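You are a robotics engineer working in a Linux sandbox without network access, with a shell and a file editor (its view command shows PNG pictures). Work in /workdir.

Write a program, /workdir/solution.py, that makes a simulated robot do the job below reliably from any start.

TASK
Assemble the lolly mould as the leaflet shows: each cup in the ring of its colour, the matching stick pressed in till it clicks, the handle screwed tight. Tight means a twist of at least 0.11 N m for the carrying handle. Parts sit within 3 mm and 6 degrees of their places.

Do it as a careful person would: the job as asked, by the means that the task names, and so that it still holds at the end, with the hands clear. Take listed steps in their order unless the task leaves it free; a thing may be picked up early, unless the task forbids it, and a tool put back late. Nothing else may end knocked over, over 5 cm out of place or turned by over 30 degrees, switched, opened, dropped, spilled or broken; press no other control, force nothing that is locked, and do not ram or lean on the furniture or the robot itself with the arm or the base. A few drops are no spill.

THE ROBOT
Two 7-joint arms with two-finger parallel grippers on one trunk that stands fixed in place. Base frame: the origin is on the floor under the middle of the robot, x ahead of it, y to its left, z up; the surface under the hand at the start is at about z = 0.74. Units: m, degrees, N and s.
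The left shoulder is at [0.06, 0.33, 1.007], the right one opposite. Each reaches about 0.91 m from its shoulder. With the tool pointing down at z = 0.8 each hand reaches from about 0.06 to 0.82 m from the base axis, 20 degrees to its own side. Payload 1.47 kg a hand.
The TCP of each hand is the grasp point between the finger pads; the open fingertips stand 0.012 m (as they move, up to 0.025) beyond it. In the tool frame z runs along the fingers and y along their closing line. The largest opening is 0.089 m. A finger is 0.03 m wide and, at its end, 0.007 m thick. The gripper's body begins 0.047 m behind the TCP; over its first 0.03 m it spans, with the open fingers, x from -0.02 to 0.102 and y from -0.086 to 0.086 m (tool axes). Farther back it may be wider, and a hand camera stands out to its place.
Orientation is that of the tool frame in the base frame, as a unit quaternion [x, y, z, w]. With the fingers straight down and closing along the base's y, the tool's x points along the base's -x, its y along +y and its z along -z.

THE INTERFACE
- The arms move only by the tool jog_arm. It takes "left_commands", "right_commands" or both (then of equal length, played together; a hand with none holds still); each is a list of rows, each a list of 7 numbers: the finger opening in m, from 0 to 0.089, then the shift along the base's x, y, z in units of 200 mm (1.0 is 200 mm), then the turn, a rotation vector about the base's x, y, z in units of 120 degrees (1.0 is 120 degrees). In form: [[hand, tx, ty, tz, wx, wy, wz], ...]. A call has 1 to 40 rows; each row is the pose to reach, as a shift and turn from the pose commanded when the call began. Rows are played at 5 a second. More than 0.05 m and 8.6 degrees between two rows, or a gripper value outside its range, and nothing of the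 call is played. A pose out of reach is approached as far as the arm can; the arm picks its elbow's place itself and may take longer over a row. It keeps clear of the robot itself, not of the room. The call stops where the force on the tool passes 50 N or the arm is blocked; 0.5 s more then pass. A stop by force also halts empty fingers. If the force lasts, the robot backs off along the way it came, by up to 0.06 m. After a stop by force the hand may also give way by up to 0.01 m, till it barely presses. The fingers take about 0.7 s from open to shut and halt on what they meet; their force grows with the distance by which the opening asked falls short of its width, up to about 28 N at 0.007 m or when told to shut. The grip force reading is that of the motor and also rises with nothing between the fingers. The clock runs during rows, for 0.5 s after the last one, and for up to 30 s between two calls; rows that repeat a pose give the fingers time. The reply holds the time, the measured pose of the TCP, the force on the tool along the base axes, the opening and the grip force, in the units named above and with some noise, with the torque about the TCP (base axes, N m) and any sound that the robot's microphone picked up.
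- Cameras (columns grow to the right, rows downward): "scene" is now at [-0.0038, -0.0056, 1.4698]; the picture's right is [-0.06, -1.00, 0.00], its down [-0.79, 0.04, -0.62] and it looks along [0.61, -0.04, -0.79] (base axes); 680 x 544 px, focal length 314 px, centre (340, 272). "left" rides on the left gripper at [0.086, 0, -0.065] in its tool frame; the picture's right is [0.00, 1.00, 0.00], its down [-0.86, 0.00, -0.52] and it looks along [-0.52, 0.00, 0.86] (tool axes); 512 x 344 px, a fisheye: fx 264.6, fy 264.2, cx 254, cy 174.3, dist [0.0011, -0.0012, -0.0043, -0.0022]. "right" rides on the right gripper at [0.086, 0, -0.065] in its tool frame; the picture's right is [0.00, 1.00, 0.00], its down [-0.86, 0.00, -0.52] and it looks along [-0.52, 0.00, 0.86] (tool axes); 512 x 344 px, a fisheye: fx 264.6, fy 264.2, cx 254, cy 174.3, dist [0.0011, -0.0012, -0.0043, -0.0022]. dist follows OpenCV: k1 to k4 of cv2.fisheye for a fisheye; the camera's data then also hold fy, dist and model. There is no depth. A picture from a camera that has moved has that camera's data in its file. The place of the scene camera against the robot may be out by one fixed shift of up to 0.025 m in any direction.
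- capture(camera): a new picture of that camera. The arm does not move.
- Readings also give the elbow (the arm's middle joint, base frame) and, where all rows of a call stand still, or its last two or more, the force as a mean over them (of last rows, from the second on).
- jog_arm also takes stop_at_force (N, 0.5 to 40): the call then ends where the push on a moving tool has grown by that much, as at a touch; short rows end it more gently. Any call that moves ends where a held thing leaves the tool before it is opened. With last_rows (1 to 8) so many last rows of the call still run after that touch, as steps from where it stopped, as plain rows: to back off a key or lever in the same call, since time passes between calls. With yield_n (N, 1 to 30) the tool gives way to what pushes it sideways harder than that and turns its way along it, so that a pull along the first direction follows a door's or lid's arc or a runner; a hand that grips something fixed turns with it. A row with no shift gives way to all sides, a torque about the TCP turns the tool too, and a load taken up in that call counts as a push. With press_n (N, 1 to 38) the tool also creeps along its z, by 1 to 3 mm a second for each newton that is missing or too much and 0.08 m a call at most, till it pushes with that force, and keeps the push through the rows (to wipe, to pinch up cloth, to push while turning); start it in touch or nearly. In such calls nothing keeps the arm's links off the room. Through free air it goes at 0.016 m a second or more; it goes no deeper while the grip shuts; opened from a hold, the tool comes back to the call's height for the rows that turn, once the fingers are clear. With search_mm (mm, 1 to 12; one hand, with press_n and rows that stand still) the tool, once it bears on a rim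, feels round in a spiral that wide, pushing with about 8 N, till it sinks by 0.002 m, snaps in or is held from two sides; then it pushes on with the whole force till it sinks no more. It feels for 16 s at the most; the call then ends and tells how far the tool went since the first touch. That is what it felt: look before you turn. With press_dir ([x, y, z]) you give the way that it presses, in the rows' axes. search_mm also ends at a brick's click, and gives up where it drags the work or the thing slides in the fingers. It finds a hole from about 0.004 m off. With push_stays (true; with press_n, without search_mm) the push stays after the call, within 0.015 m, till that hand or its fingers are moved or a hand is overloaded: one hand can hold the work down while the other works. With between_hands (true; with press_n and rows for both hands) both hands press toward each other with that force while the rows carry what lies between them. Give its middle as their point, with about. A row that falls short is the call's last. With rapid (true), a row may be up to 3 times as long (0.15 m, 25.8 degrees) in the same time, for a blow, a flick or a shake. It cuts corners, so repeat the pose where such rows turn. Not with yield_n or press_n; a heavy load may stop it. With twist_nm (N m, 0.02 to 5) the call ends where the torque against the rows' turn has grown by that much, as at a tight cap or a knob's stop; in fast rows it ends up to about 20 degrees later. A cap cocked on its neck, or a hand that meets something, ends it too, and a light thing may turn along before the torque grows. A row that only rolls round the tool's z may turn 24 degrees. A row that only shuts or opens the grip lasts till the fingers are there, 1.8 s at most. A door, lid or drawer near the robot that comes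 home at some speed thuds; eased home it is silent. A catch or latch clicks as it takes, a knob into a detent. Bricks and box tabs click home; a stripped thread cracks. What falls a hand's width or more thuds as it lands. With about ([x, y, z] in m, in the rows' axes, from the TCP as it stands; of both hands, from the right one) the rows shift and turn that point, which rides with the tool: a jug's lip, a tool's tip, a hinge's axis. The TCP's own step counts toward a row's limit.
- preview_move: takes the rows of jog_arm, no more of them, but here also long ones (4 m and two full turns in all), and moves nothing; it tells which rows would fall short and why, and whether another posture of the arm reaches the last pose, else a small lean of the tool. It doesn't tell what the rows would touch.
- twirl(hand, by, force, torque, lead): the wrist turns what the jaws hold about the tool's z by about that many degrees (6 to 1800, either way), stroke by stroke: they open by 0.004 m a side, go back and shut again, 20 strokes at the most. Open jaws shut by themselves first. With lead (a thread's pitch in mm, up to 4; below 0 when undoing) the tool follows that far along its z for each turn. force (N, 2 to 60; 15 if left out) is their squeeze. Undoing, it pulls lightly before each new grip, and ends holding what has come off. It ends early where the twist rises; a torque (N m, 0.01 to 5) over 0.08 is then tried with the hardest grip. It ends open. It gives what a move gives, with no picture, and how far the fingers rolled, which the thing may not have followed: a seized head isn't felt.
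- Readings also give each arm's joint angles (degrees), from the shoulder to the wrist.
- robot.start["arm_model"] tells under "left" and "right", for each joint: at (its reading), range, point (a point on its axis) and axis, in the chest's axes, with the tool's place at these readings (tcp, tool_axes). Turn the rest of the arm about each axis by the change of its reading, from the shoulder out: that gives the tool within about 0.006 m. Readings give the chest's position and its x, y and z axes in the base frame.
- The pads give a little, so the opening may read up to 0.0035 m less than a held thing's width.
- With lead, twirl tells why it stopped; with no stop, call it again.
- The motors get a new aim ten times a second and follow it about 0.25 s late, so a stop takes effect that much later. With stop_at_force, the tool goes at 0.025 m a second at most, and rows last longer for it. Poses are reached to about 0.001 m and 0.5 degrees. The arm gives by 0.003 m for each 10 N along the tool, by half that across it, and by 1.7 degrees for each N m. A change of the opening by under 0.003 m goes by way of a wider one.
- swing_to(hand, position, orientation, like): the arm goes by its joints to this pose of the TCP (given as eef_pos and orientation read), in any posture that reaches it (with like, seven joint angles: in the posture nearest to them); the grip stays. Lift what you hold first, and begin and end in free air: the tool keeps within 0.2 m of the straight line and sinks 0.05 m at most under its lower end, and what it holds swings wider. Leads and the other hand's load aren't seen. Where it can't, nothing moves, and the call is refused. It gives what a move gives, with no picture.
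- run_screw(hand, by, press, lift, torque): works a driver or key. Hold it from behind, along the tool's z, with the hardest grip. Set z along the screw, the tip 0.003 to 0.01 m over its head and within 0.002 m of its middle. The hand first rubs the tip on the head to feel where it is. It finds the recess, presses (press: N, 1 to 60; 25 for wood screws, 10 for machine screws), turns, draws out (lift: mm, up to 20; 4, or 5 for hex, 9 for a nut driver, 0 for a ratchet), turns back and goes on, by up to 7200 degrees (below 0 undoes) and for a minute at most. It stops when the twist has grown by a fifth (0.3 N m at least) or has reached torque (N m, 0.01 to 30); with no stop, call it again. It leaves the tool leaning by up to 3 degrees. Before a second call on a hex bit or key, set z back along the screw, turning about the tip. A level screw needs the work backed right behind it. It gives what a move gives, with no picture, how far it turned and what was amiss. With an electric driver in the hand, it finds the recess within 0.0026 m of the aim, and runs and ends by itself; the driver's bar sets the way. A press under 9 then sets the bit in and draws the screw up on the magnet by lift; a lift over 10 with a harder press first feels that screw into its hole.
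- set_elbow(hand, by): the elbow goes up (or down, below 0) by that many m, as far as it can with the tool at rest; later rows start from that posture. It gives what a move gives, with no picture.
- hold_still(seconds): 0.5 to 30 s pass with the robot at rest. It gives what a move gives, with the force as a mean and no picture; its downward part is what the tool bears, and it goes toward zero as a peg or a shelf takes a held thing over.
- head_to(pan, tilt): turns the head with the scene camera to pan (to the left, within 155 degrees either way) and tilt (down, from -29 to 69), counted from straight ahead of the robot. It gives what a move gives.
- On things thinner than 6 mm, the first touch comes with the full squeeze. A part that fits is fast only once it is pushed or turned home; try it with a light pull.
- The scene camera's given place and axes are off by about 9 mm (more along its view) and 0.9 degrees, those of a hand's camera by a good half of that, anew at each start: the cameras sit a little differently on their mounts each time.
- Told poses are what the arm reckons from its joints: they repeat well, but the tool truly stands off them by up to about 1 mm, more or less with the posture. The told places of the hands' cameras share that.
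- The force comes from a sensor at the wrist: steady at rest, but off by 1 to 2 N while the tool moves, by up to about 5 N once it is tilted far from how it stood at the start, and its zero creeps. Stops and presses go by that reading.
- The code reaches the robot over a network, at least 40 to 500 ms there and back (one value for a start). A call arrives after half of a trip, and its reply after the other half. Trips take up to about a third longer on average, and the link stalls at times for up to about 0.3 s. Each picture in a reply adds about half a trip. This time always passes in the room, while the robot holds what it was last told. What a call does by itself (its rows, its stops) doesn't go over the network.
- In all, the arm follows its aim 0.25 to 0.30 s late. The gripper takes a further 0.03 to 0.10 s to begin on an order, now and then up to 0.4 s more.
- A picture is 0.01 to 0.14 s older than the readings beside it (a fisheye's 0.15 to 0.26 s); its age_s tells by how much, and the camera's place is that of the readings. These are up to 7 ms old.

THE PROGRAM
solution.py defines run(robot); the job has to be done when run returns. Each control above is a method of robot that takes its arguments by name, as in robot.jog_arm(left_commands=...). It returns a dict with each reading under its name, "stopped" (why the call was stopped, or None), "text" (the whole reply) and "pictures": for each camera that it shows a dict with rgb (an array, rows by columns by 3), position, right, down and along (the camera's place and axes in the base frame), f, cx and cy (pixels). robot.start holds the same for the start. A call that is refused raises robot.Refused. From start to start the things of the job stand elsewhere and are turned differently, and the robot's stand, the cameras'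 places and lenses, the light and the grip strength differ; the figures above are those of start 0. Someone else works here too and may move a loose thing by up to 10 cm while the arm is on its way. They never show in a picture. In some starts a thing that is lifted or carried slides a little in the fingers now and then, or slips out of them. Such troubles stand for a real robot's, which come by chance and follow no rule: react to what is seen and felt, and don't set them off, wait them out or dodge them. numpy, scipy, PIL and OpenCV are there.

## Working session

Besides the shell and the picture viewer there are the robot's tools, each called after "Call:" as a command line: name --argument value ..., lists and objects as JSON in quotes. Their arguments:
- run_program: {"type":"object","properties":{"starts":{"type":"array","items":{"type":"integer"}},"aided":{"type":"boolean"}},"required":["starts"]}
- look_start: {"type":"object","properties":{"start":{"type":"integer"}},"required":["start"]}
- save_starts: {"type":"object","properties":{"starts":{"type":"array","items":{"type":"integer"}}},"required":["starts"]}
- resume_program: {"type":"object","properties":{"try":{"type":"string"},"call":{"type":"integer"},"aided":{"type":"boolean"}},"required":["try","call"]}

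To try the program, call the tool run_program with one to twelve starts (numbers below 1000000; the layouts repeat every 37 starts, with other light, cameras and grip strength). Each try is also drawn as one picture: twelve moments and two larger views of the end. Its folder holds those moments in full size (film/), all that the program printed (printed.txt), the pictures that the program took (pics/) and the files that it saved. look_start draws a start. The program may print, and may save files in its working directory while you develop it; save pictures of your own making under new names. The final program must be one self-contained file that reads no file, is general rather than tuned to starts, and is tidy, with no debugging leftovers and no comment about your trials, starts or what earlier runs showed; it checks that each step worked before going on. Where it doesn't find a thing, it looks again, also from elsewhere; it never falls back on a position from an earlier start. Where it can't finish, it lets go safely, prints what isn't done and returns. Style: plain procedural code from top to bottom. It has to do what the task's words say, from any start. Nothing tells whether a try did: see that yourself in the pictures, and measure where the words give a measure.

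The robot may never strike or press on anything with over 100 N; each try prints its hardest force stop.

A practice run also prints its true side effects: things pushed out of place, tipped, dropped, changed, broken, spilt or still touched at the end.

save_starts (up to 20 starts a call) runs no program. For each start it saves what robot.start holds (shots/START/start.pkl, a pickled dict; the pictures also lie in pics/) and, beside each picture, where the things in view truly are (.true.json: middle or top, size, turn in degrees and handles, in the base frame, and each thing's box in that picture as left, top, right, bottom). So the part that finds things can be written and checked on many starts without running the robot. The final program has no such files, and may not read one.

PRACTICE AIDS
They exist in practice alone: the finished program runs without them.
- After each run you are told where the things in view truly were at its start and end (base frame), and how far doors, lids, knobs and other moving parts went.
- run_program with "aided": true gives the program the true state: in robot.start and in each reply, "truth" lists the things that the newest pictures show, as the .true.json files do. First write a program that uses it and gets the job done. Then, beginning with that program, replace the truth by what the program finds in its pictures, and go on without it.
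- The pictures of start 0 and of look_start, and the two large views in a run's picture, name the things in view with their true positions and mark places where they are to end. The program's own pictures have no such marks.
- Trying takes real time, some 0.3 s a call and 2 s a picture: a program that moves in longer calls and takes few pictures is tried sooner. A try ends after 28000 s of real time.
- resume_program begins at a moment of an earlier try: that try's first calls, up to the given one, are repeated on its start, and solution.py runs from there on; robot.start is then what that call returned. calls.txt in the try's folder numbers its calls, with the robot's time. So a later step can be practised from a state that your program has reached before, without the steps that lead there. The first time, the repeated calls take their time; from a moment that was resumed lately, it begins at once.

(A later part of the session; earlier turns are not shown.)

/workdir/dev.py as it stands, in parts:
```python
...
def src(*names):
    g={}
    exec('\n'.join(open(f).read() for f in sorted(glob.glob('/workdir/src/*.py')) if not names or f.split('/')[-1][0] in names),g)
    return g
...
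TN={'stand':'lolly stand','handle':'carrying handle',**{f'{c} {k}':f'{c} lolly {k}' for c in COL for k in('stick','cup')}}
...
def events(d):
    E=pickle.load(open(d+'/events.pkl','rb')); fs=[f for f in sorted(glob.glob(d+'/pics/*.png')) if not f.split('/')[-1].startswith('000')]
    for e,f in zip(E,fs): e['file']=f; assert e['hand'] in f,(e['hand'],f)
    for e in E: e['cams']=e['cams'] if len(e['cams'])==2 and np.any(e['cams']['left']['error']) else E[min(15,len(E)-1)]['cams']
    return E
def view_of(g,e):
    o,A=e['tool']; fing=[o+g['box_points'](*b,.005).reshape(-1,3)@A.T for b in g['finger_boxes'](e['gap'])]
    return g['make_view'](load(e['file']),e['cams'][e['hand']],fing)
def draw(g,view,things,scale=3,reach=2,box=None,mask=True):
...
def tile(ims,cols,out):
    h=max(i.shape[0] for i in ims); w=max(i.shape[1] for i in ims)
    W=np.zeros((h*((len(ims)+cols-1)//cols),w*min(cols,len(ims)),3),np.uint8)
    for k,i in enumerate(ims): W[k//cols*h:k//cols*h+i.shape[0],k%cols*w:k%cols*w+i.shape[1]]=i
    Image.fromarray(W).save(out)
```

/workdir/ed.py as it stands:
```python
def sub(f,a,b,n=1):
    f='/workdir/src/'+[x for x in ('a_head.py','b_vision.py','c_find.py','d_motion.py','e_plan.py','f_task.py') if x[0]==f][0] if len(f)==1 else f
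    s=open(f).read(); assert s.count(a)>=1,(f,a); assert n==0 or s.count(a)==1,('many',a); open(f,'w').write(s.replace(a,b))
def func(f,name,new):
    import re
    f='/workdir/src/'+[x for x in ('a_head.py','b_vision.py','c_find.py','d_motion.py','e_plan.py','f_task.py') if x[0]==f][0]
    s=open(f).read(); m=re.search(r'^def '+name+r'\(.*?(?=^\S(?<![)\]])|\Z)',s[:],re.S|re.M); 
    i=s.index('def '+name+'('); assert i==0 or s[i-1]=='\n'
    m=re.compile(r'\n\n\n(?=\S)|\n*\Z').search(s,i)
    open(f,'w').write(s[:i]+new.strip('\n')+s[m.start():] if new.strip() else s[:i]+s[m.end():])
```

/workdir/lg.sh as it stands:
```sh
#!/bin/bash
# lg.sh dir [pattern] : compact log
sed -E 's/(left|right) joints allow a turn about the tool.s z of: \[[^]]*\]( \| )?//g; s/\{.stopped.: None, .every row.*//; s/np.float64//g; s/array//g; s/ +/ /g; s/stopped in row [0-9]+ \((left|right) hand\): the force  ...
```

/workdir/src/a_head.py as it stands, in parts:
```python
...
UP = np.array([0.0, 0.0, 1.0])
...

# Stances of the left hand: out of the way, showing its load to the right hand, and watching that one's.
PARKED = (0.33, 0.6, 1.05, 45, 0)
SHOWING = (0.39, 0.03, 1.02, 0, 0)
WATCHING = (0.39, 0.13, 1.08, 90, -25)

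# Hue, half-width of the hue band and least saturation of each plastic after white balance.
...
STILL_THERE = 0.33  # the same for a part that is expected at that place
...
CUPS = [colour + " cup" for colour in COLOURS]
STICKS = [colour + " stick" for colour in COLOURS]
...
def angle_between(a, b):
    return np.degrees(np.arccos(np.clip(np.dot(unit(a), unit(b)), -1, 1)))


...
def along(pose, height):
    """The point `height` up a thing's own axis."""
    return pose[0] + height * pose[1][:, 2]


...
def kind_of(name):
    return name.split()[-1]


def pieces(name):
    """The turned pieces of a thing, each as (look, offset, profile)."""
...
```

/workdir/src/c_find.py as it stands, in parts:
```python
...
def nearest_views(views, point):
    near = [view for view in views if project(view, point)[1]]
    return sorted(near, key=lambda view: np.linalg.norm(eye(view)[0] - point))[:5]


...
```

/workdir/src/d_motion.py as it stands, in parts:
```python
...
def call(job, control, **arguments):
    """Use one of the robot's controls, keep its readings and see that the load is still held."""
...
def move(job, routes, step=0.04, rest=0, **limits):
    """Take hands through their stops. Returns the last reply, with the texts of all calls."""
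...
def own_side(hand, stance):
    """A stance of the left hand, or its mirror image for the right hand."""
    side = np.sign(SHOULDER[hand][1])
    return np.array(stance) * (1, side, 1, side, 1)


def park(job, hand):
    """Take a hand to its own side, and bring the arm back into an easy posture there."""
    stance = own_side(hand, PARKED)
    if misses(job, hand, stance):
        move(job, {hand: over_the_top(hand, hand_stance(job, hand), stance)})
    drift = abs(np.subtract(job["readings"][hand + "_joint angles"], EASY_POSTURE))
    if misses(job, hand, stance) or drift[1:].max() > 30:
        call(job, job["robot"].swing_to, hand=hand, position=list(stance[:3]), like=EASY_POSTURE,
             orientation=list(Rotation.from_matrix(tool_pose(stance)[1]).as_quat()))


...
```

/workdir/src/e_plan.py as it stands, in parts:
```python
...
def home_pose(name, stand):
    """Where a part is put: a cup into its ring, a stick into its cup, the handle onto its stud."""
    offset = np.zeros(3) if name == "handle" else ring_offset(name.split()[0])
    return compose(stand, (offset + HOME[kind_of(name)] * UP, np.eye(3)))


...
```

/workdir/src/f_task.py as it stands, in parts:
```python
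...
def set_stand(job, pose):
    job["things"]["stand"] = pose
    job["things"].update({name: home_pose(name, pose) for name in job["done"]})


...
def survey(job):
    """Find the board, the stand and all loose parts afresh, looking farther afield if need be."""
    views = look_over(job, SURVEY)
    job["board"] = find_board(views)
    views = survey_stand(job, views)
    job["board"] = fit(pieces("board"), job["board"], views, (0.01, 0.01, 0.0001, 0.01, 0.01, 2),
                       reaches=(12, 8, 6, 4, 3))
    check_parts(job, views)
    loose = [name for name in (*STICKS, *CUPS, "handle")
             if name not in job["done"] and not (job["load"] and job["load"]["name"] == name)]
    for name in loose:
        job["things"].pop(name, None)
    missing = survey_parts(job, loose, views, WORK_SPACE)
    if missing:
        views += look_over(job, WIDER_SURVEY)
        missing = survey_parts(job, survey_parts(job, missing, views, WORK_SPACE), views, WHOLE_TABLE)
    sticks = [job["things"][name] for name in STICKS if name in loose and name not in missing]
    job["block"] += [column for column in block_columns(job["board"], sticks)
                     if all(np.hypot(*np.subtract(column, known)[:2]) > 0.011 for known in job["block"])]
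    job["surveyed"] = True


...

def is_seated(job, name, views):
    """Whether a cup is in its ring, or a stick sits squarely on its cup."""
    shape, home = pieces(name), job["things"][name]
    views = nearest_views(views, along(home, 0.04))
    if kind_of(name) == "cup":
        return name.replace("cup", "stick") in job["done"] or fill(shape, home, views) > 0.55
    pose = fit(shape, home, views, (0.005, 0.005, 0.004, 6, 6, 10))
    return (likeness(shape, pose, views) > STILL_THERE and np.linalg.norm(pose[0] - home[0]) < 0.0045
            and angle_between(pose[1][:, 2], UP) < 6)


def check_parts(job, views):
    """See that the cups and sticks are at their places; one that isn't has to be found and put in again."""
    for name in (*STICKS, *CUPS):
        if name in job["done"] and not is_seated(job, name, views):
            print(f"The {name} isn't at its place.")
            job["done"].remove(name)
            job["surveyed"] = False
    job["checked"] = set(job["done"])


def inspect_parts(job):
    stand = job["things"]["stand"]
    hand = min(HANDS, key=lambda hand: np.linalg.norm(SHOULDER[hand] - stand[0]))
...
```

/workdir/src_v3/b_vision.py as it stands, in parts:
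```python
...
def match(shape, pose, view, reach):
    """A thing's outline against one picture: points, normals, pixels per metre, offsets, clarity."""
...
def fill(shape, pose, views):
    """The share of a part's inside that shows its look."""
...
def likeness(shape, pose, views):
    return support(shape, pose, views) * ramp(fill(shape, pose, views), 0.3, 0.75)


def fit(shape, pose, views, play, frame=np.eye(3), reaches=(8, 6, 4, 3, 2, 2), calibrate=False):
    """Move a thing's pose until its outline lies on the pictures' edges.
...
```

Call:
resume_program --try "014_start18" --call 197 --aided true

```text
start 18: the program ran to its end; ended at 441 s after 11 calls; force stops 0; side effects: lolly cup green is still touched; picture: runs/015_start18/film.png
truly, at the start (base frame, m): lolly stand middle [0.716, -0.089, 0.787], turned 5.0 degrees; red lolly cup middle [0.631, 0.063, 0.788], turned -72.0 degrees; orange lolly cup middle [0.69, 0.12, 0.789], turned 87.0 degrees; yellow lolly cup middle [0.455, 0.081, 0.78], turned -142.0 degrees; green lolly cup middle [0.793, 0.09, 0.788], turned 134.0 degrees; blue lolly cup middle [0.539, 0.234, 0.789], turned 94.0 degrees; purple lolly cup middle [0.803, 0.248, 0.789], turned -134.0 degrees; red lolly stick middle [0.721, -0.273, 0.81], turned -90.0 degrees; orange lolly stick middle [0.601, -0.337, 0.81], turned -90.0 degrees; yellow lolly stick middle [0.601, -0.273, 0.81], turned -90.0 degrees; green lolly stick middle [0.661, -0.337, 0.81], turned -90.0 degrees; blue lolly stick middle [0.661, -0.273, 0.81], turned -90.0 degrees; purple lolly stick middle [0.721, -0.337, 0.81], turned -90.0 degrees; carrying handle middle [0.901, -0.3, 0.751], turned -58.0 degrees; white backdrop board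 middle [0.691, -0.08, 0.744], turned -90.0 degrees; tea towel middle [0.635, 0.397, 0.761], its own corners [[0.753, 0.417, 0.741], [0.626, 0.471, 0.741], [0.567, 0.33, 0.741], [0.594, 0.286, 0.74]], 22% lying open
truly, at the end (base frame, m): lolly stand middle [0.686, -0.109, 0.787], turned 5.0 degrees; red lolly cup middle [0.626, -0.115, 0.796], turned -70.0 degrees; orange lolly cup middle [0.652, -0.06, 0.796], turned 88.0 degrees; yellow lolly cup middle [0.712, -0.054, 0.796], turned -136.0 degrees; green lolly cup middle [0.312, 0.581, 1.013], turned -133.0 degrees; blue lolly cup middle [0.72, -0.158, 0.796], turned 89.0 degrees; purple lolly cup middle [0.661, -0.164, 0.796], turned -92.0 degrees; red lolly stick middle [0.721, -0.273, 0.81], turned -90.0 degrees; orange lolly stick middle [0.601, -0.337, 0.81], turned -90.0 degrees; yellow lolly stick middle [0.601, -0.273, 0.81], turned -90.0 degrees; green lolly stick middle [0.661, -0.337, 0.81], turned -90.0 degrees; blue lolly stick middle [0.661, -0.273, 0.81], turned -90.0 degrees; purple lolly stick middle [0.721, -0.337, 0.81], turned -90.0 degrees; carrying handle middle [0.901, -0.3, 0.751], turned -58.0 degrees
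start [0.3297, 0.6, 1.05] [-126, 68, 126, 117, -52, 108, 49] [-0.06, 0.5648, 1.1452] 412.4
far [0.6594, 0.3494, 1.0198] [-47, 57, 90, 71, -59, 100, 27] [0.2669, 0.4741, 1.1651] 415.8
elbow [0.6603, 0.3487, 1.0201] [-13, 26, 15, 74, -6, 80, 2] [0.233, 0.3551, 1.2481] 417.8
None 8.9, -0.4, 122.4, -0.2, 76.4, 0.7]
right_elbow: [0.027, -0.2992, 1.301]
chest position: [-0.0, 0.0, 1.0069]
chest axes: [[1.0, 0.0, 0.0], [0.0, 1.0, 0.0], [0.0, 0.0, 1.0]]
head pan, tilt: [-3.9, 49.4]
park [0.3291, 0.6013, 1.0501] [-36, -19, -8, 122, -3, 77, 2] [0.018, 0.309, 1.301] 421.2
far2 [0.7906, 0.0901, 0.9994] [-3, 44, 27, 66, 4, 44, -40] [0.297, 0.317, 1.187] 426.1
far2 down [0.7894, 0.09, 0.9004] [-4, 49, 27, 75, 5, 31, -44] [0.3119, 0.3219, 1.1652] 427.9
far2 [0.7908, 0.0903, 1.0003] [-2, 44, 26, 65, 4, 45, -40] [0.2979, 0.317, 1.1849] 429.7
elbow [0.7905, 0.09, 0.9999] [8, 42, 10, 65, 20, 46, -47] [0.2901, 0.2899, 1.191] 430.9
None
show [0.3894, 0.0298, 1.0199] [36, -6, 6, 115, 1, 72, 42] [0.074, 0.313, 1.3042] 434.3
elbow [0.3895, 0.0298, 1.0199] [36, -6, 6, 115, 1, 71, 42] [0.074, 0.313, 1.3042] 435.2
None
park [0.3304, 0.6, 1.05] [7, -27, -42, 122, -18, 80, 16] [-0.033, 0.3761, 1.2861] 439.4
elbow [0.3305, 0.5999, 1.0501] [-29, -20, -14, 122, -4, 77, 4] [0.0101, 0.317, 1.3] 440.9
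None
```

View /workdir/v/a.png

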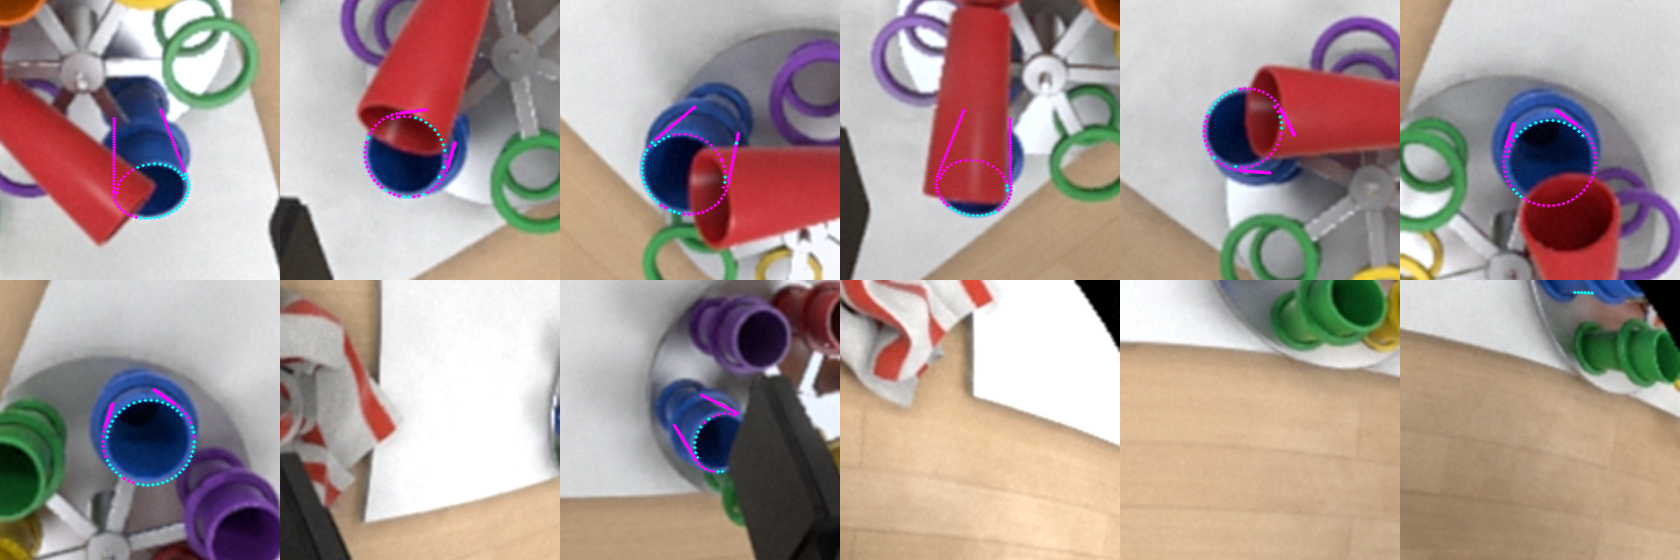

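```bash
cd /workdir; cat > ch4.py <<'E'
from ed import *
sub('a','''# Stances of the left hand: out of the way, showing its load to the right hand, and watching that one's.
PARKED = (0.33, 0.6, 1.05, 45, 0)
''','''# Stances of the left hand; the right hand's are their mirror images.
PARKED = (0.33, 0.6, 1.05, 45, 0)
STRETCHED = (0.6, 0.6, 1.05, 25, 0)
''')
sub('a','''SHOWING = (0.39, 0.03, 1.02, 0, 0)
WATCHING = (0.39, 0.13, 1.08, 90, -25)
''','''SHOWING = (0.39, 0.03, 1.02, 0, 0)  # it shows its load to the other hand
WATCHING = (0.39, 0.13, 1.08, 90, -25)  # it looks at the other hand's load
''')
sub('d','''    drift = abs(np.subtract(''','''    if job["readings"][hand + "_joint angles"][1] > 20:  # an elbow that far round only rises on a stretched arm
        move(job, {hand: [own_side(hand, STRETCHED)]})
        call(job, job["robot"].set_elbow, hand=hand, by=0.3)
        move(job, {hand: [stance]})
    drift = abs(np.subtract(''')
func('f','is_seated','''def is_seated(job, name, views):
    """Whether a cup is in its ring, or a stick sits squarely on its cup."""
    shape, home = pieces(name), home_pose(name, job["things"]["stand"])
    views = nearest_views(views, along(home, 0.04))
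    if kind_of(name) == "cup":
        return name.replace("cup", "stick") in job["done"] or fill(shape, home, views) > 0.55
    pose = fit(shape, home, views, (0.005, 0.005, 0.004, 6, 6, 10))
    return (likeness(shape, pose, views) > STILL_THERE and np.linalg.norm(pose[0] - home[0]) < 0.0045
            and angle_between(pose[1][:, 2], UP) < 6)
''')
func('f','check_parts','''def check_parts(job, views):
    """See which of the cups and sticks that were put in are at their places; the others are put in again."""
    for name in (name for name in (*STICKS, *CUPS) if name in job["put in"]):
        if is_seated(job, name, views):
            job["done"].add(name)
        else:
            print(f"The {name} isn't seen at its place.")
            job["done"].discard(name)
            job["surveyed"] = False
    job["checked"] = set(job["done"])
    set_stand(job, job["things"]["stand"])
''')
sub('f','''    sticks = [job["things"][name] for name in STICKS if name in loose''','''    job["put in"].update(cup for cup in CUPS if cup in missing)  # it may have fallen into its ring
    check_parts(job, views)
    sticks = [job["things"][name] for name in STICKS if name in loose''')
E
python3 - <<'E'
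from dev import *
g=src(); ims=[]
for s,n in ((11,'orange stick'),(15,'green stick'),(20,'purple stick'),(24,'green stick'),(22,'handle')):
    E=events(f'runs/014_start{s}'); t=E[-1]['T'][TN[n]]; print(s,t['centre'],t['tilt'],t['yaw'],E[-1]['things']['stand'][0]); c=np.array(t['centre'])
    C=[]
    for e in E[-30:]:
        v=view_of(g,e); uv,ok=g['project'](v,c)
        if ok: C.append((np.linalg.norm(g['eye'](v)[0]-c),e['n'],v,uv,e))
    C.sort(key=lambda x:x[0]); seen=[]
    for d,k,v,uv,e in C:
        if all(np.linalg.norm(g['eye'](v)[0]-o)>.04 for o in seen) and len(seen)<3:
            seen.append(g['eye'](v)[0]); u,w=np.clip(uv.astype(int),(85,85),(427,259)); ims.append(draw(g,v,[],2,2,(u-85,w-85,u+85,w+85),False))
ims=[ims[3*i+j] for j in range(3) for i in range(5)]
tile(ims,5,'v/a.png')
E
```

```text
11 [0.766, -0.059, 0.771] 109 169.0 [0.6519 0.0352 0.748 ]
15 [0.672, -0.229, 0.77] 110 42.0 [ 0.6703 -0.1256  0.748 ]
20 [0.629, 0.08, 0.833] 117 -112.0 [0.6083 0.0859 0.748 ]
24 [0.645, -0.008, 0.827] 162 -165.0 [0.6267 0.0135 0.7481]
22 [0.66, -0.096, 0.804] 35 -159.0 [ 0.6692 -0.0698  0.748 ]
```

View /workdir/v/a.png

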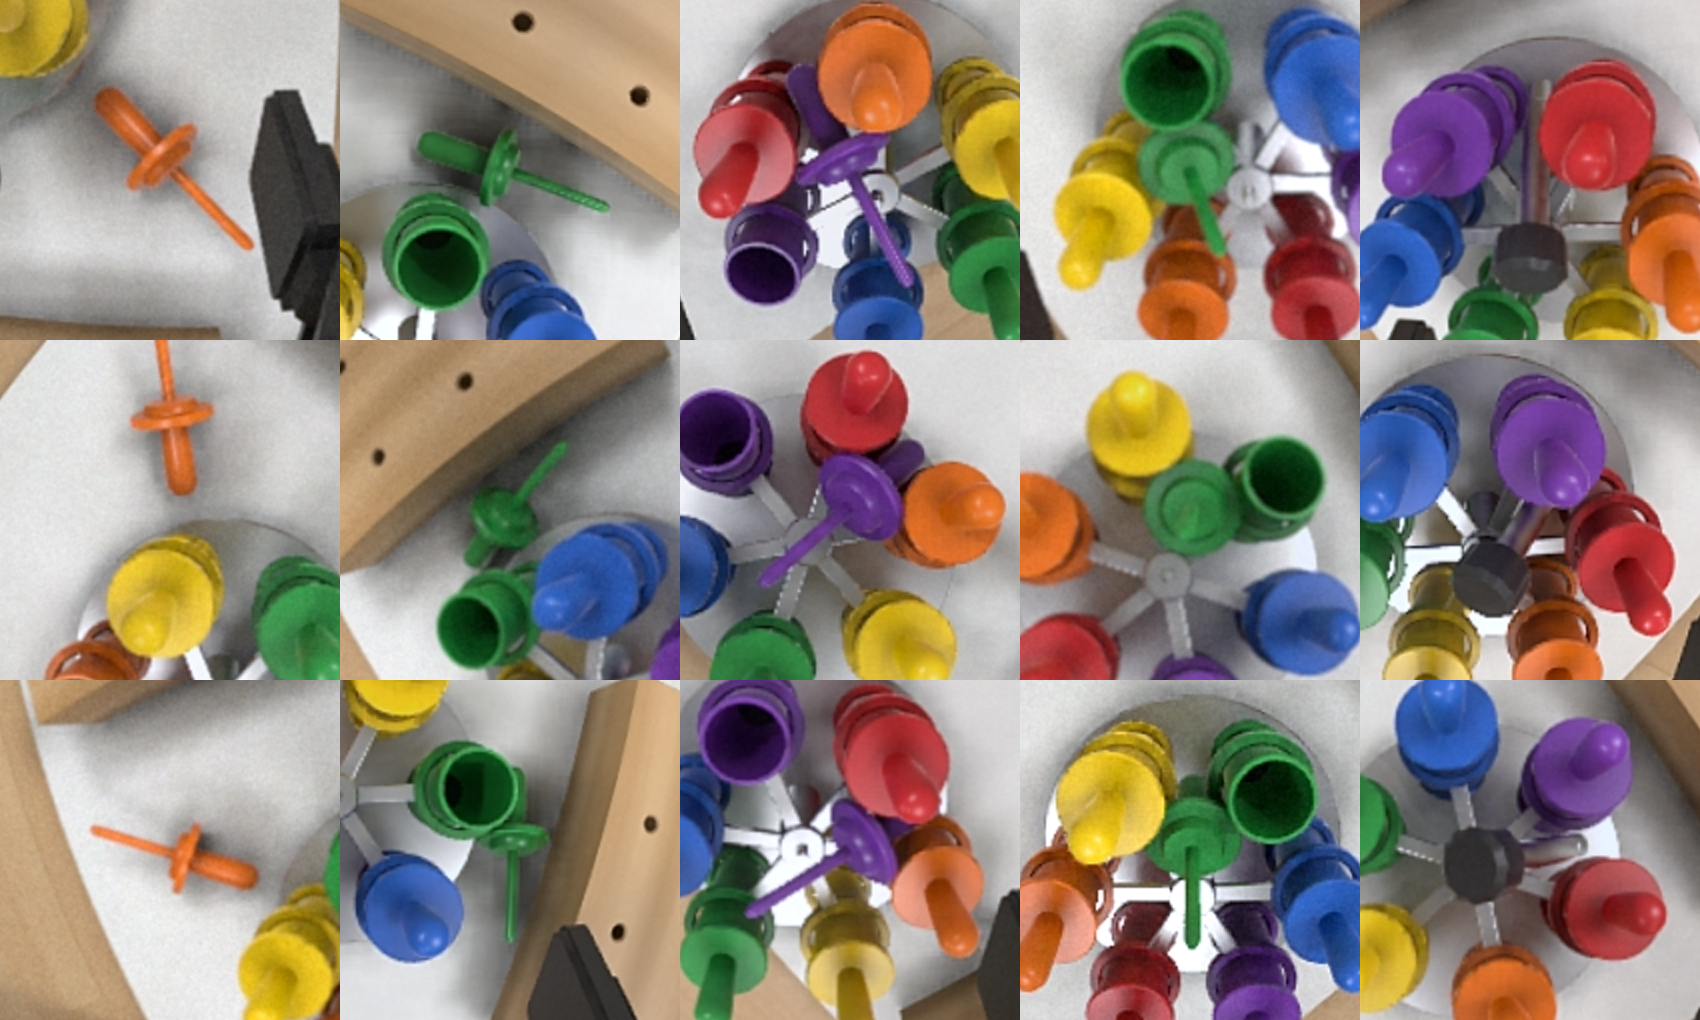

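```bash
cd /workdir; python3 ch4.py
for s in 11 15 22 24 20; do echo == $s; ./lg.sh runs/014_start$s '.' 200 | awk '/DROP (orange stick|green stick|handle|purple stick)/{n++; if(n==('$s'==22?2:1))p=1} p{print}' | grep -E "^PLAN [1-9].*(orange stick|green stick|handle|purple stick)|SETBACK|TRACK (orange s|green s|handle|purple s)|^ (orange stick|green stick|handle|purple stick) .*tilt [1-9]|find (green s|handle)" | grep -vE "find handle" | sed -E "s/last like.*//; s/'misfits.*//; s/'name': //" | uniq | head -9; done
```

```text
== 11
SETBACK the orange stick slipped out of the fingers 
 orange stick [ 0.7729 -0.0584 0.7694] tilt 109.9 ERR [ 0.9 1.6 -1.6] ttilt 109
 handle [ 0.8153 -0.2259 0.8018] tilt 3.9 ERR [ 2.3 -0.9 -0.2] ttilt 0
SETBACK no way was found to bring in the orange stick 
 orange stick [ 0.773 -0.0588 0.769 ] tilt 109.3 ERR [ 1. 1.2 -2. ] ttilt 109
SETBACK no way was found to bring in the orange stick 
 orange stick [ 0.7729 -0.0583 0.7694] tilt 109.2 ERR [ 0.9 1.7 -1.6] ttilt 109
 handle [ 0.8166 -0.236 0.8029] tilt 16.4 ERR [ 3.6 -11. 0.9] ttilt 0
PLAN 7 {'cost': (44.91), 'orange stick', 'hand': 'right', 'grasp': ([ 0.7535, -0.0377, 0.7791, 88.144 , 35. ]), 'hold': 0.03, 
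== 15
SETBACK the green stick slipped out of the fingers 
 find green stick 0.52 [ 0.6722 -0.2287 0.7704]
 green stick [ 0.6722 -0.2287 0.7704] tilt 110.0 ERR [0.2 0.3 0.4] ttilt 110
 handle [0.2767 0.219 0.8241] tilt 36.3 ERR [-247.3 612. 22.1] ttilt 0
PLAN 629 {'cost': (0.35), 'orange stick', 'hand': 'right', 'grasp': ([ 0.5893, -0.3535, 0.8497, 27.4635, 12. ]), 'hold': (0.039557335377038705), 
TRACK orange stick 0.64 [ 0.5887 -0.3541 0.8101] tilt 0.0 ERR [-0.3 -1.1 0.1] ttilt 0
PLAN 431 {'cost': (0.36), 'purple stick', 'hand': 'right', 'grasp': ([ 0.7093, -0.352 , 0.8495, -1.9348, 12. ]), 'hold': (0.039557335377038705), 
TRACK purple stick 0.84 [ 0.7087 -0.3522 0.81 ] tilt 0.0 ERR [-0.3 -0.2 -0. ] ttilt 0
SETBACK no way was found to bring in the green stick 
== 22
SETBACK the handle slipped out of the fingers 
 handle [ 0.6747 -0.0584 0.7986] tilt 20.3 ERR [14.7 37.6 -5.4] ttilt 35
SETBACK no way was found to bring in the handle 
 handle [ 0.6737 -0.0582 0.7981] tilt 19.8 ERR [13.7 37.8 -5.9] ttilt 35
SETBACK no way was found to bring in the handle 
 handle [ 0.6754 -0.0586 0.7987] tilt 20.5 ERR [15.4 37.4 -5.3] ttilt 35
PLAN 6 {'cost': (4.96), 'handle', 'hand': 'right', 'grasp': ([ 0.6671, -0.0732, 0.8436, 60.3629, 20. ]), 'hold': 0.102, 
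SETBACK the handle isn't where it was 
SETBACK the handle isn't seen 
== 24
SETBACK the green stick slipped out of the fingers 
 find green stick 0.51 [ 0.6475 -0.0103 0.81 ]
 green stick [ 0.6475 -0.0103 0.81 ] tilt 0.0 ERR [ 2.5 -2.3 -17. ] ttilt 162
PLAN 260 {'cost': (0.93), 'orange stick', 'hand': 'left', 'grasp': ([ 0.5513, -0.2366, 0.851 , -49.0659, 24. ]), 'hold': (0.04092564874612793), 
TRACK orange stick 0.89 [ 0.5515 -0.2366 0.8101] tilt 0.1 ERR [0.5 0.4 0.1] ttilt 0
SETBACK no way was found to bring in the green stick 
 find green stick 0.24 [ 0.6394 -0.049 0.8094]
SETBACK the green stick isn't seen 
 find green stick 0.26 [ 0.639 -0.0492 0.8103]
== 20
SETBACK the purple stick slipped out of the fingers 
 purple stick [0.6286 0.0808 0.8326] tilt 116.7 ERR [-0.4 0.8 -0.4] ttilt 117
SETBACK no way was found to bring in the purple stick 
 purple stick [0.6288 0.0808 0.8319] tilt 116.4 ERR [-0.2 0.8 -1.1] ttilt 117
SETBACK no way was found to bring in the purple stick 
 purple stick [0.6287 0.0807 0.8317] tilt 116.0 ERR [-0.3 0.7 -1.3] ttilt 117
SETBACK no way was found to bring in the purple stick 
 purple stick [0.6288 0.0806 0.8319] tilt 116.3 ERR [-0.2 0.6 -1.1] ttilt 117
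SETBACK no way was found to bring in the purple stick 
```

```bash
cd /workdir; cat > sv.py <<'E'
# survey errors of all loose parts
import sys,re,collections
n=collections.Counter(); bad=collections.Counter(); L=collections.defaultdict(list)
for d in sys.argv[1:]:
    like={}; seen=set(); k=0
    for l in open(d+'/log.txt'):
        m=re.match(r'\s+find (.*?) (\d\.\d+) ',l)
        if m: like.setdefault(m[1],[]).append(float(m[2]))
        if l.startswith('SURVEY'): k+=1
        m=re.match(r'    (\w+(?: \w+)?) \[(.*?)\] tilt (\S+) ERR(\(old\))? \[(.*?)\] ttilt (\S+)',l)
        if m and m[1] in like:
            e=[float(x) for x in m[5].split()]; lk=like.pop(m[1]); kind=m[1].split()[-1]; n[kind]+=1; L[kind].append(lk[-1])
            if max(map(abs,e))>3.5 or abs(float(m[3])-float(m[6]))>4 or len(lk)>1:
                bad[kind]+=1; key=(m[1],round(e[0]/5),len(lk))
                if key not in seen: print(d[5:],'sv',k,m[1],lk,'at',m[2],'tilt',m[3],m[6],'err',e)
                seen.add(key)
print(n,bad)
import numpy as np
for k,v in L.items(): print(k,np.percentile(v,[0,2,10,50]))
E
python3 sv.py runs/012_* runs/014_* | cut -c1-170
```

```text
012_start11 sv 1 handle [0.62] at  0.8169 -0.2282  0.8016 tilt 7.2 0 err [3.9, -3.2, -0.4]
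012_start15 sv 1 orange cup [0.5] at 0.5551 0.2059 0.7826 tilt 3.8 0 err [-0.9, -0.1, -5.4]
012_start15 sv 1 handle [0.37, 0.81] at  0.5238 -0.3938  0.802  tilt 0.0 0 err [-0.2, -0.8, -0.0]
012_start15 sv 2 handle [0.44] at 0.2766 0.2193 0.8239 tilt 35.9 0 err [-247.4, 612.3, 21.9]
012_start18 sv 9 handle [0.39, 0.62] at  0.9199 -0.331   0.7537 tilt 88.4 85 err [0.9, -2.0, 1.7]
012_start20 sv 1 handle [0.26, 0.7] at  0.657  -0.0603  0.8019 tilt 0.1 0 err [-0.0, 0.7, -0.1]
012_start3 sv 1 handle [0.24, 0.83] at  0.5593 -0.3106  0.8021 tilt 0.1 0 err [-0.7, 0.4, 0.1]
012_start5 sv 2 handle [0.53] at  0.4476 -0.1599  0.7943 tilt 12.7 0 err [-7.4, -4.9, 0.3]
014_start11 sv 2 handle [0.66] at  0.8167 -0.2364  0.8027 tilt 16.9 0 err [3.7, -11.4, 0.7]
014_start15 sv 1 orange cup [0.51] at 0.5553 0.2057 0.7823 tilt 3.1 0 err [-0.7, -0.3, -5.7]
014_start15 sv 1 handle [0.38, 0.81] at  0.524  -0.3934  0.802  tilt 0.0 0 err [-0.0, -0.4, 0.0]
014_start15 sv 2 handle [0.42] at 0.2772 0.2192 0.8246 tilt 36.5 0 err [-246.8, 612.2, 22.6]
014_start15 sv 4 handle [0.48] at 0.316  0.1854 0.8681 tilt 43.7 0 err [-208.0, 578.4, 66.1]
014_start15 sv 5 handle [0.45] at 0.2729 0.2277 0.8193 tilt 36.6 0 err [-251.1, 620.7, 17.3]
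014_start15 sv 8 handle [0.45] at 0.3105 0.1954 0.8618 tilt 44.4 0 err [-213.5, 588.4, 59.8]
014_start20 sv 1 handle [0.26, 0.75] at  0.657  -0.0602  0.8019 tilt 0.0 0 err [0.0, 0.8, -0.1]
014_start22 sv 4 handle [0.4] at  0.6747 -0.0584  0.7986 tilt 20.3 35 err [14.7, 37.6, -5.4]
014_start22 sv 9 handle [0.39, 0.39, 0.31, 0.38, 0.38, 0.31, 0.42] at  0.6753 -0.0583  0.7984 tilt 20.6 35 err [15.3, 37.7, -5.6]
014_start24 sv 2 green stick [0.51] at  0.6475 -0.0103  0.81   tilt 0.0 162 err [2.5, -2.3, -17.0]
014_start3 sv 1 handle [0.24, 0.85] at  0.5592 -0.3112  0.802  tilt 0.1 0 err [-0.8, -0.2, 0.0]
014_start5 sv 2 handle [0.49] at  0.4484 -0.159   0.7939 tilt 11.0 0 err [-6.6, -4.0, -0.1]
014_start5 sv 7 blue cup [0.35, 0.35, 0.35, 0.39, 0.39, 0.39, 0.36, 0.36, 0.36, 0.39, 0.39, 0.39, 0.41] at 0.5515 0.0543 0.7961 tilt 15.8 0 err [1.5, -9.7, -0.9]
Counter({'stick': 369, 'cup': 248, 'handle': 105}) Counter({'handle': 42, 'cup': 4, 'stick': 1})
stick [0.42   0.5136 0.73   0.83  ]
cup [0.41 0.57 0.61 0.77]
handle [0.4    0.4108 0.462  0.68  ]
```

```bash
cd /workdir; echo SIDE VIEW; grep -h "^LOAD 2" runs/014_*/log.txt | wc -l; for d in runs/014_*; do grep -E "^LOAD 2" $d/log.txt | sed -E 's/ +/ /g; s/prior \[[^]]*\]/prior/; s/(SHIFT \[[^]]*\]) \[[^]]*\]/\1/' | python3 -c "
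import sys,re
for l in sys.stdin:
    m=re.search(r'tilt (\S+) ERR\S* \[(.*?)\] ttilt (\d+)',l)
    if 'SHIFT' in l or max(abs(float(x)) for x in m[2].split())>2.7 or abs(float(m[1])-float(m[3]))>2.5: print('${d#runs/014_}',l.strip()[7:])
"; done; echo; grep -h "^SEATED.*stick" runs/014_*/log.txt | python3 -c "
import sys,re,numpy as np
R=[]
for l in sys.stdin:
    m=re.search(r'(True|False) (\S+) \[(.*?)\].*tilt (\S+) ERR',l); R.append([m[1]=='True',float(m[2]),np.linalg.norm([float(x) for x in m[3].split()]),float(m[4])])
R=np.array(R); print(len(R),R[:,0].mean()); print(np.percentile(R[:,1:],[0,2,50,98,100],axis=0).round(2))"
```

```text
SIDE VIEW
124
start15 orange cup like 0.51 0.73 prior tilt 25.8 ERR [-4. -0.8 -4.7] ttilt 24 | SHIFT [ 6.1 1.3 -2.8] tilt 22.7 ERR [ 0. -1.8 -1. ] ttilt 24
start20 blue stick like 0.79 0.9 prior tilt 11.7 ERR [-2.7 1.3 -1.5] ttilt 8
start5 purple cup like 0.22 0.5 prior tilt 23.8 ERR [-3.2 0.4 -3.1] ttilt 21 | SHIFT [ 6. 0.3 -0.1] tilt 18.6 ERR [-0.6 0.2 -1.7] ttilt 21

223 1.0
[[0.46 0.14 0.  ]
 [0.5  0.31 0.1 ]
 [0.59 0.95 0.6 ]
 [0.68 1.62 1.46]
 [0.7  1.88 1.9 ]]
```

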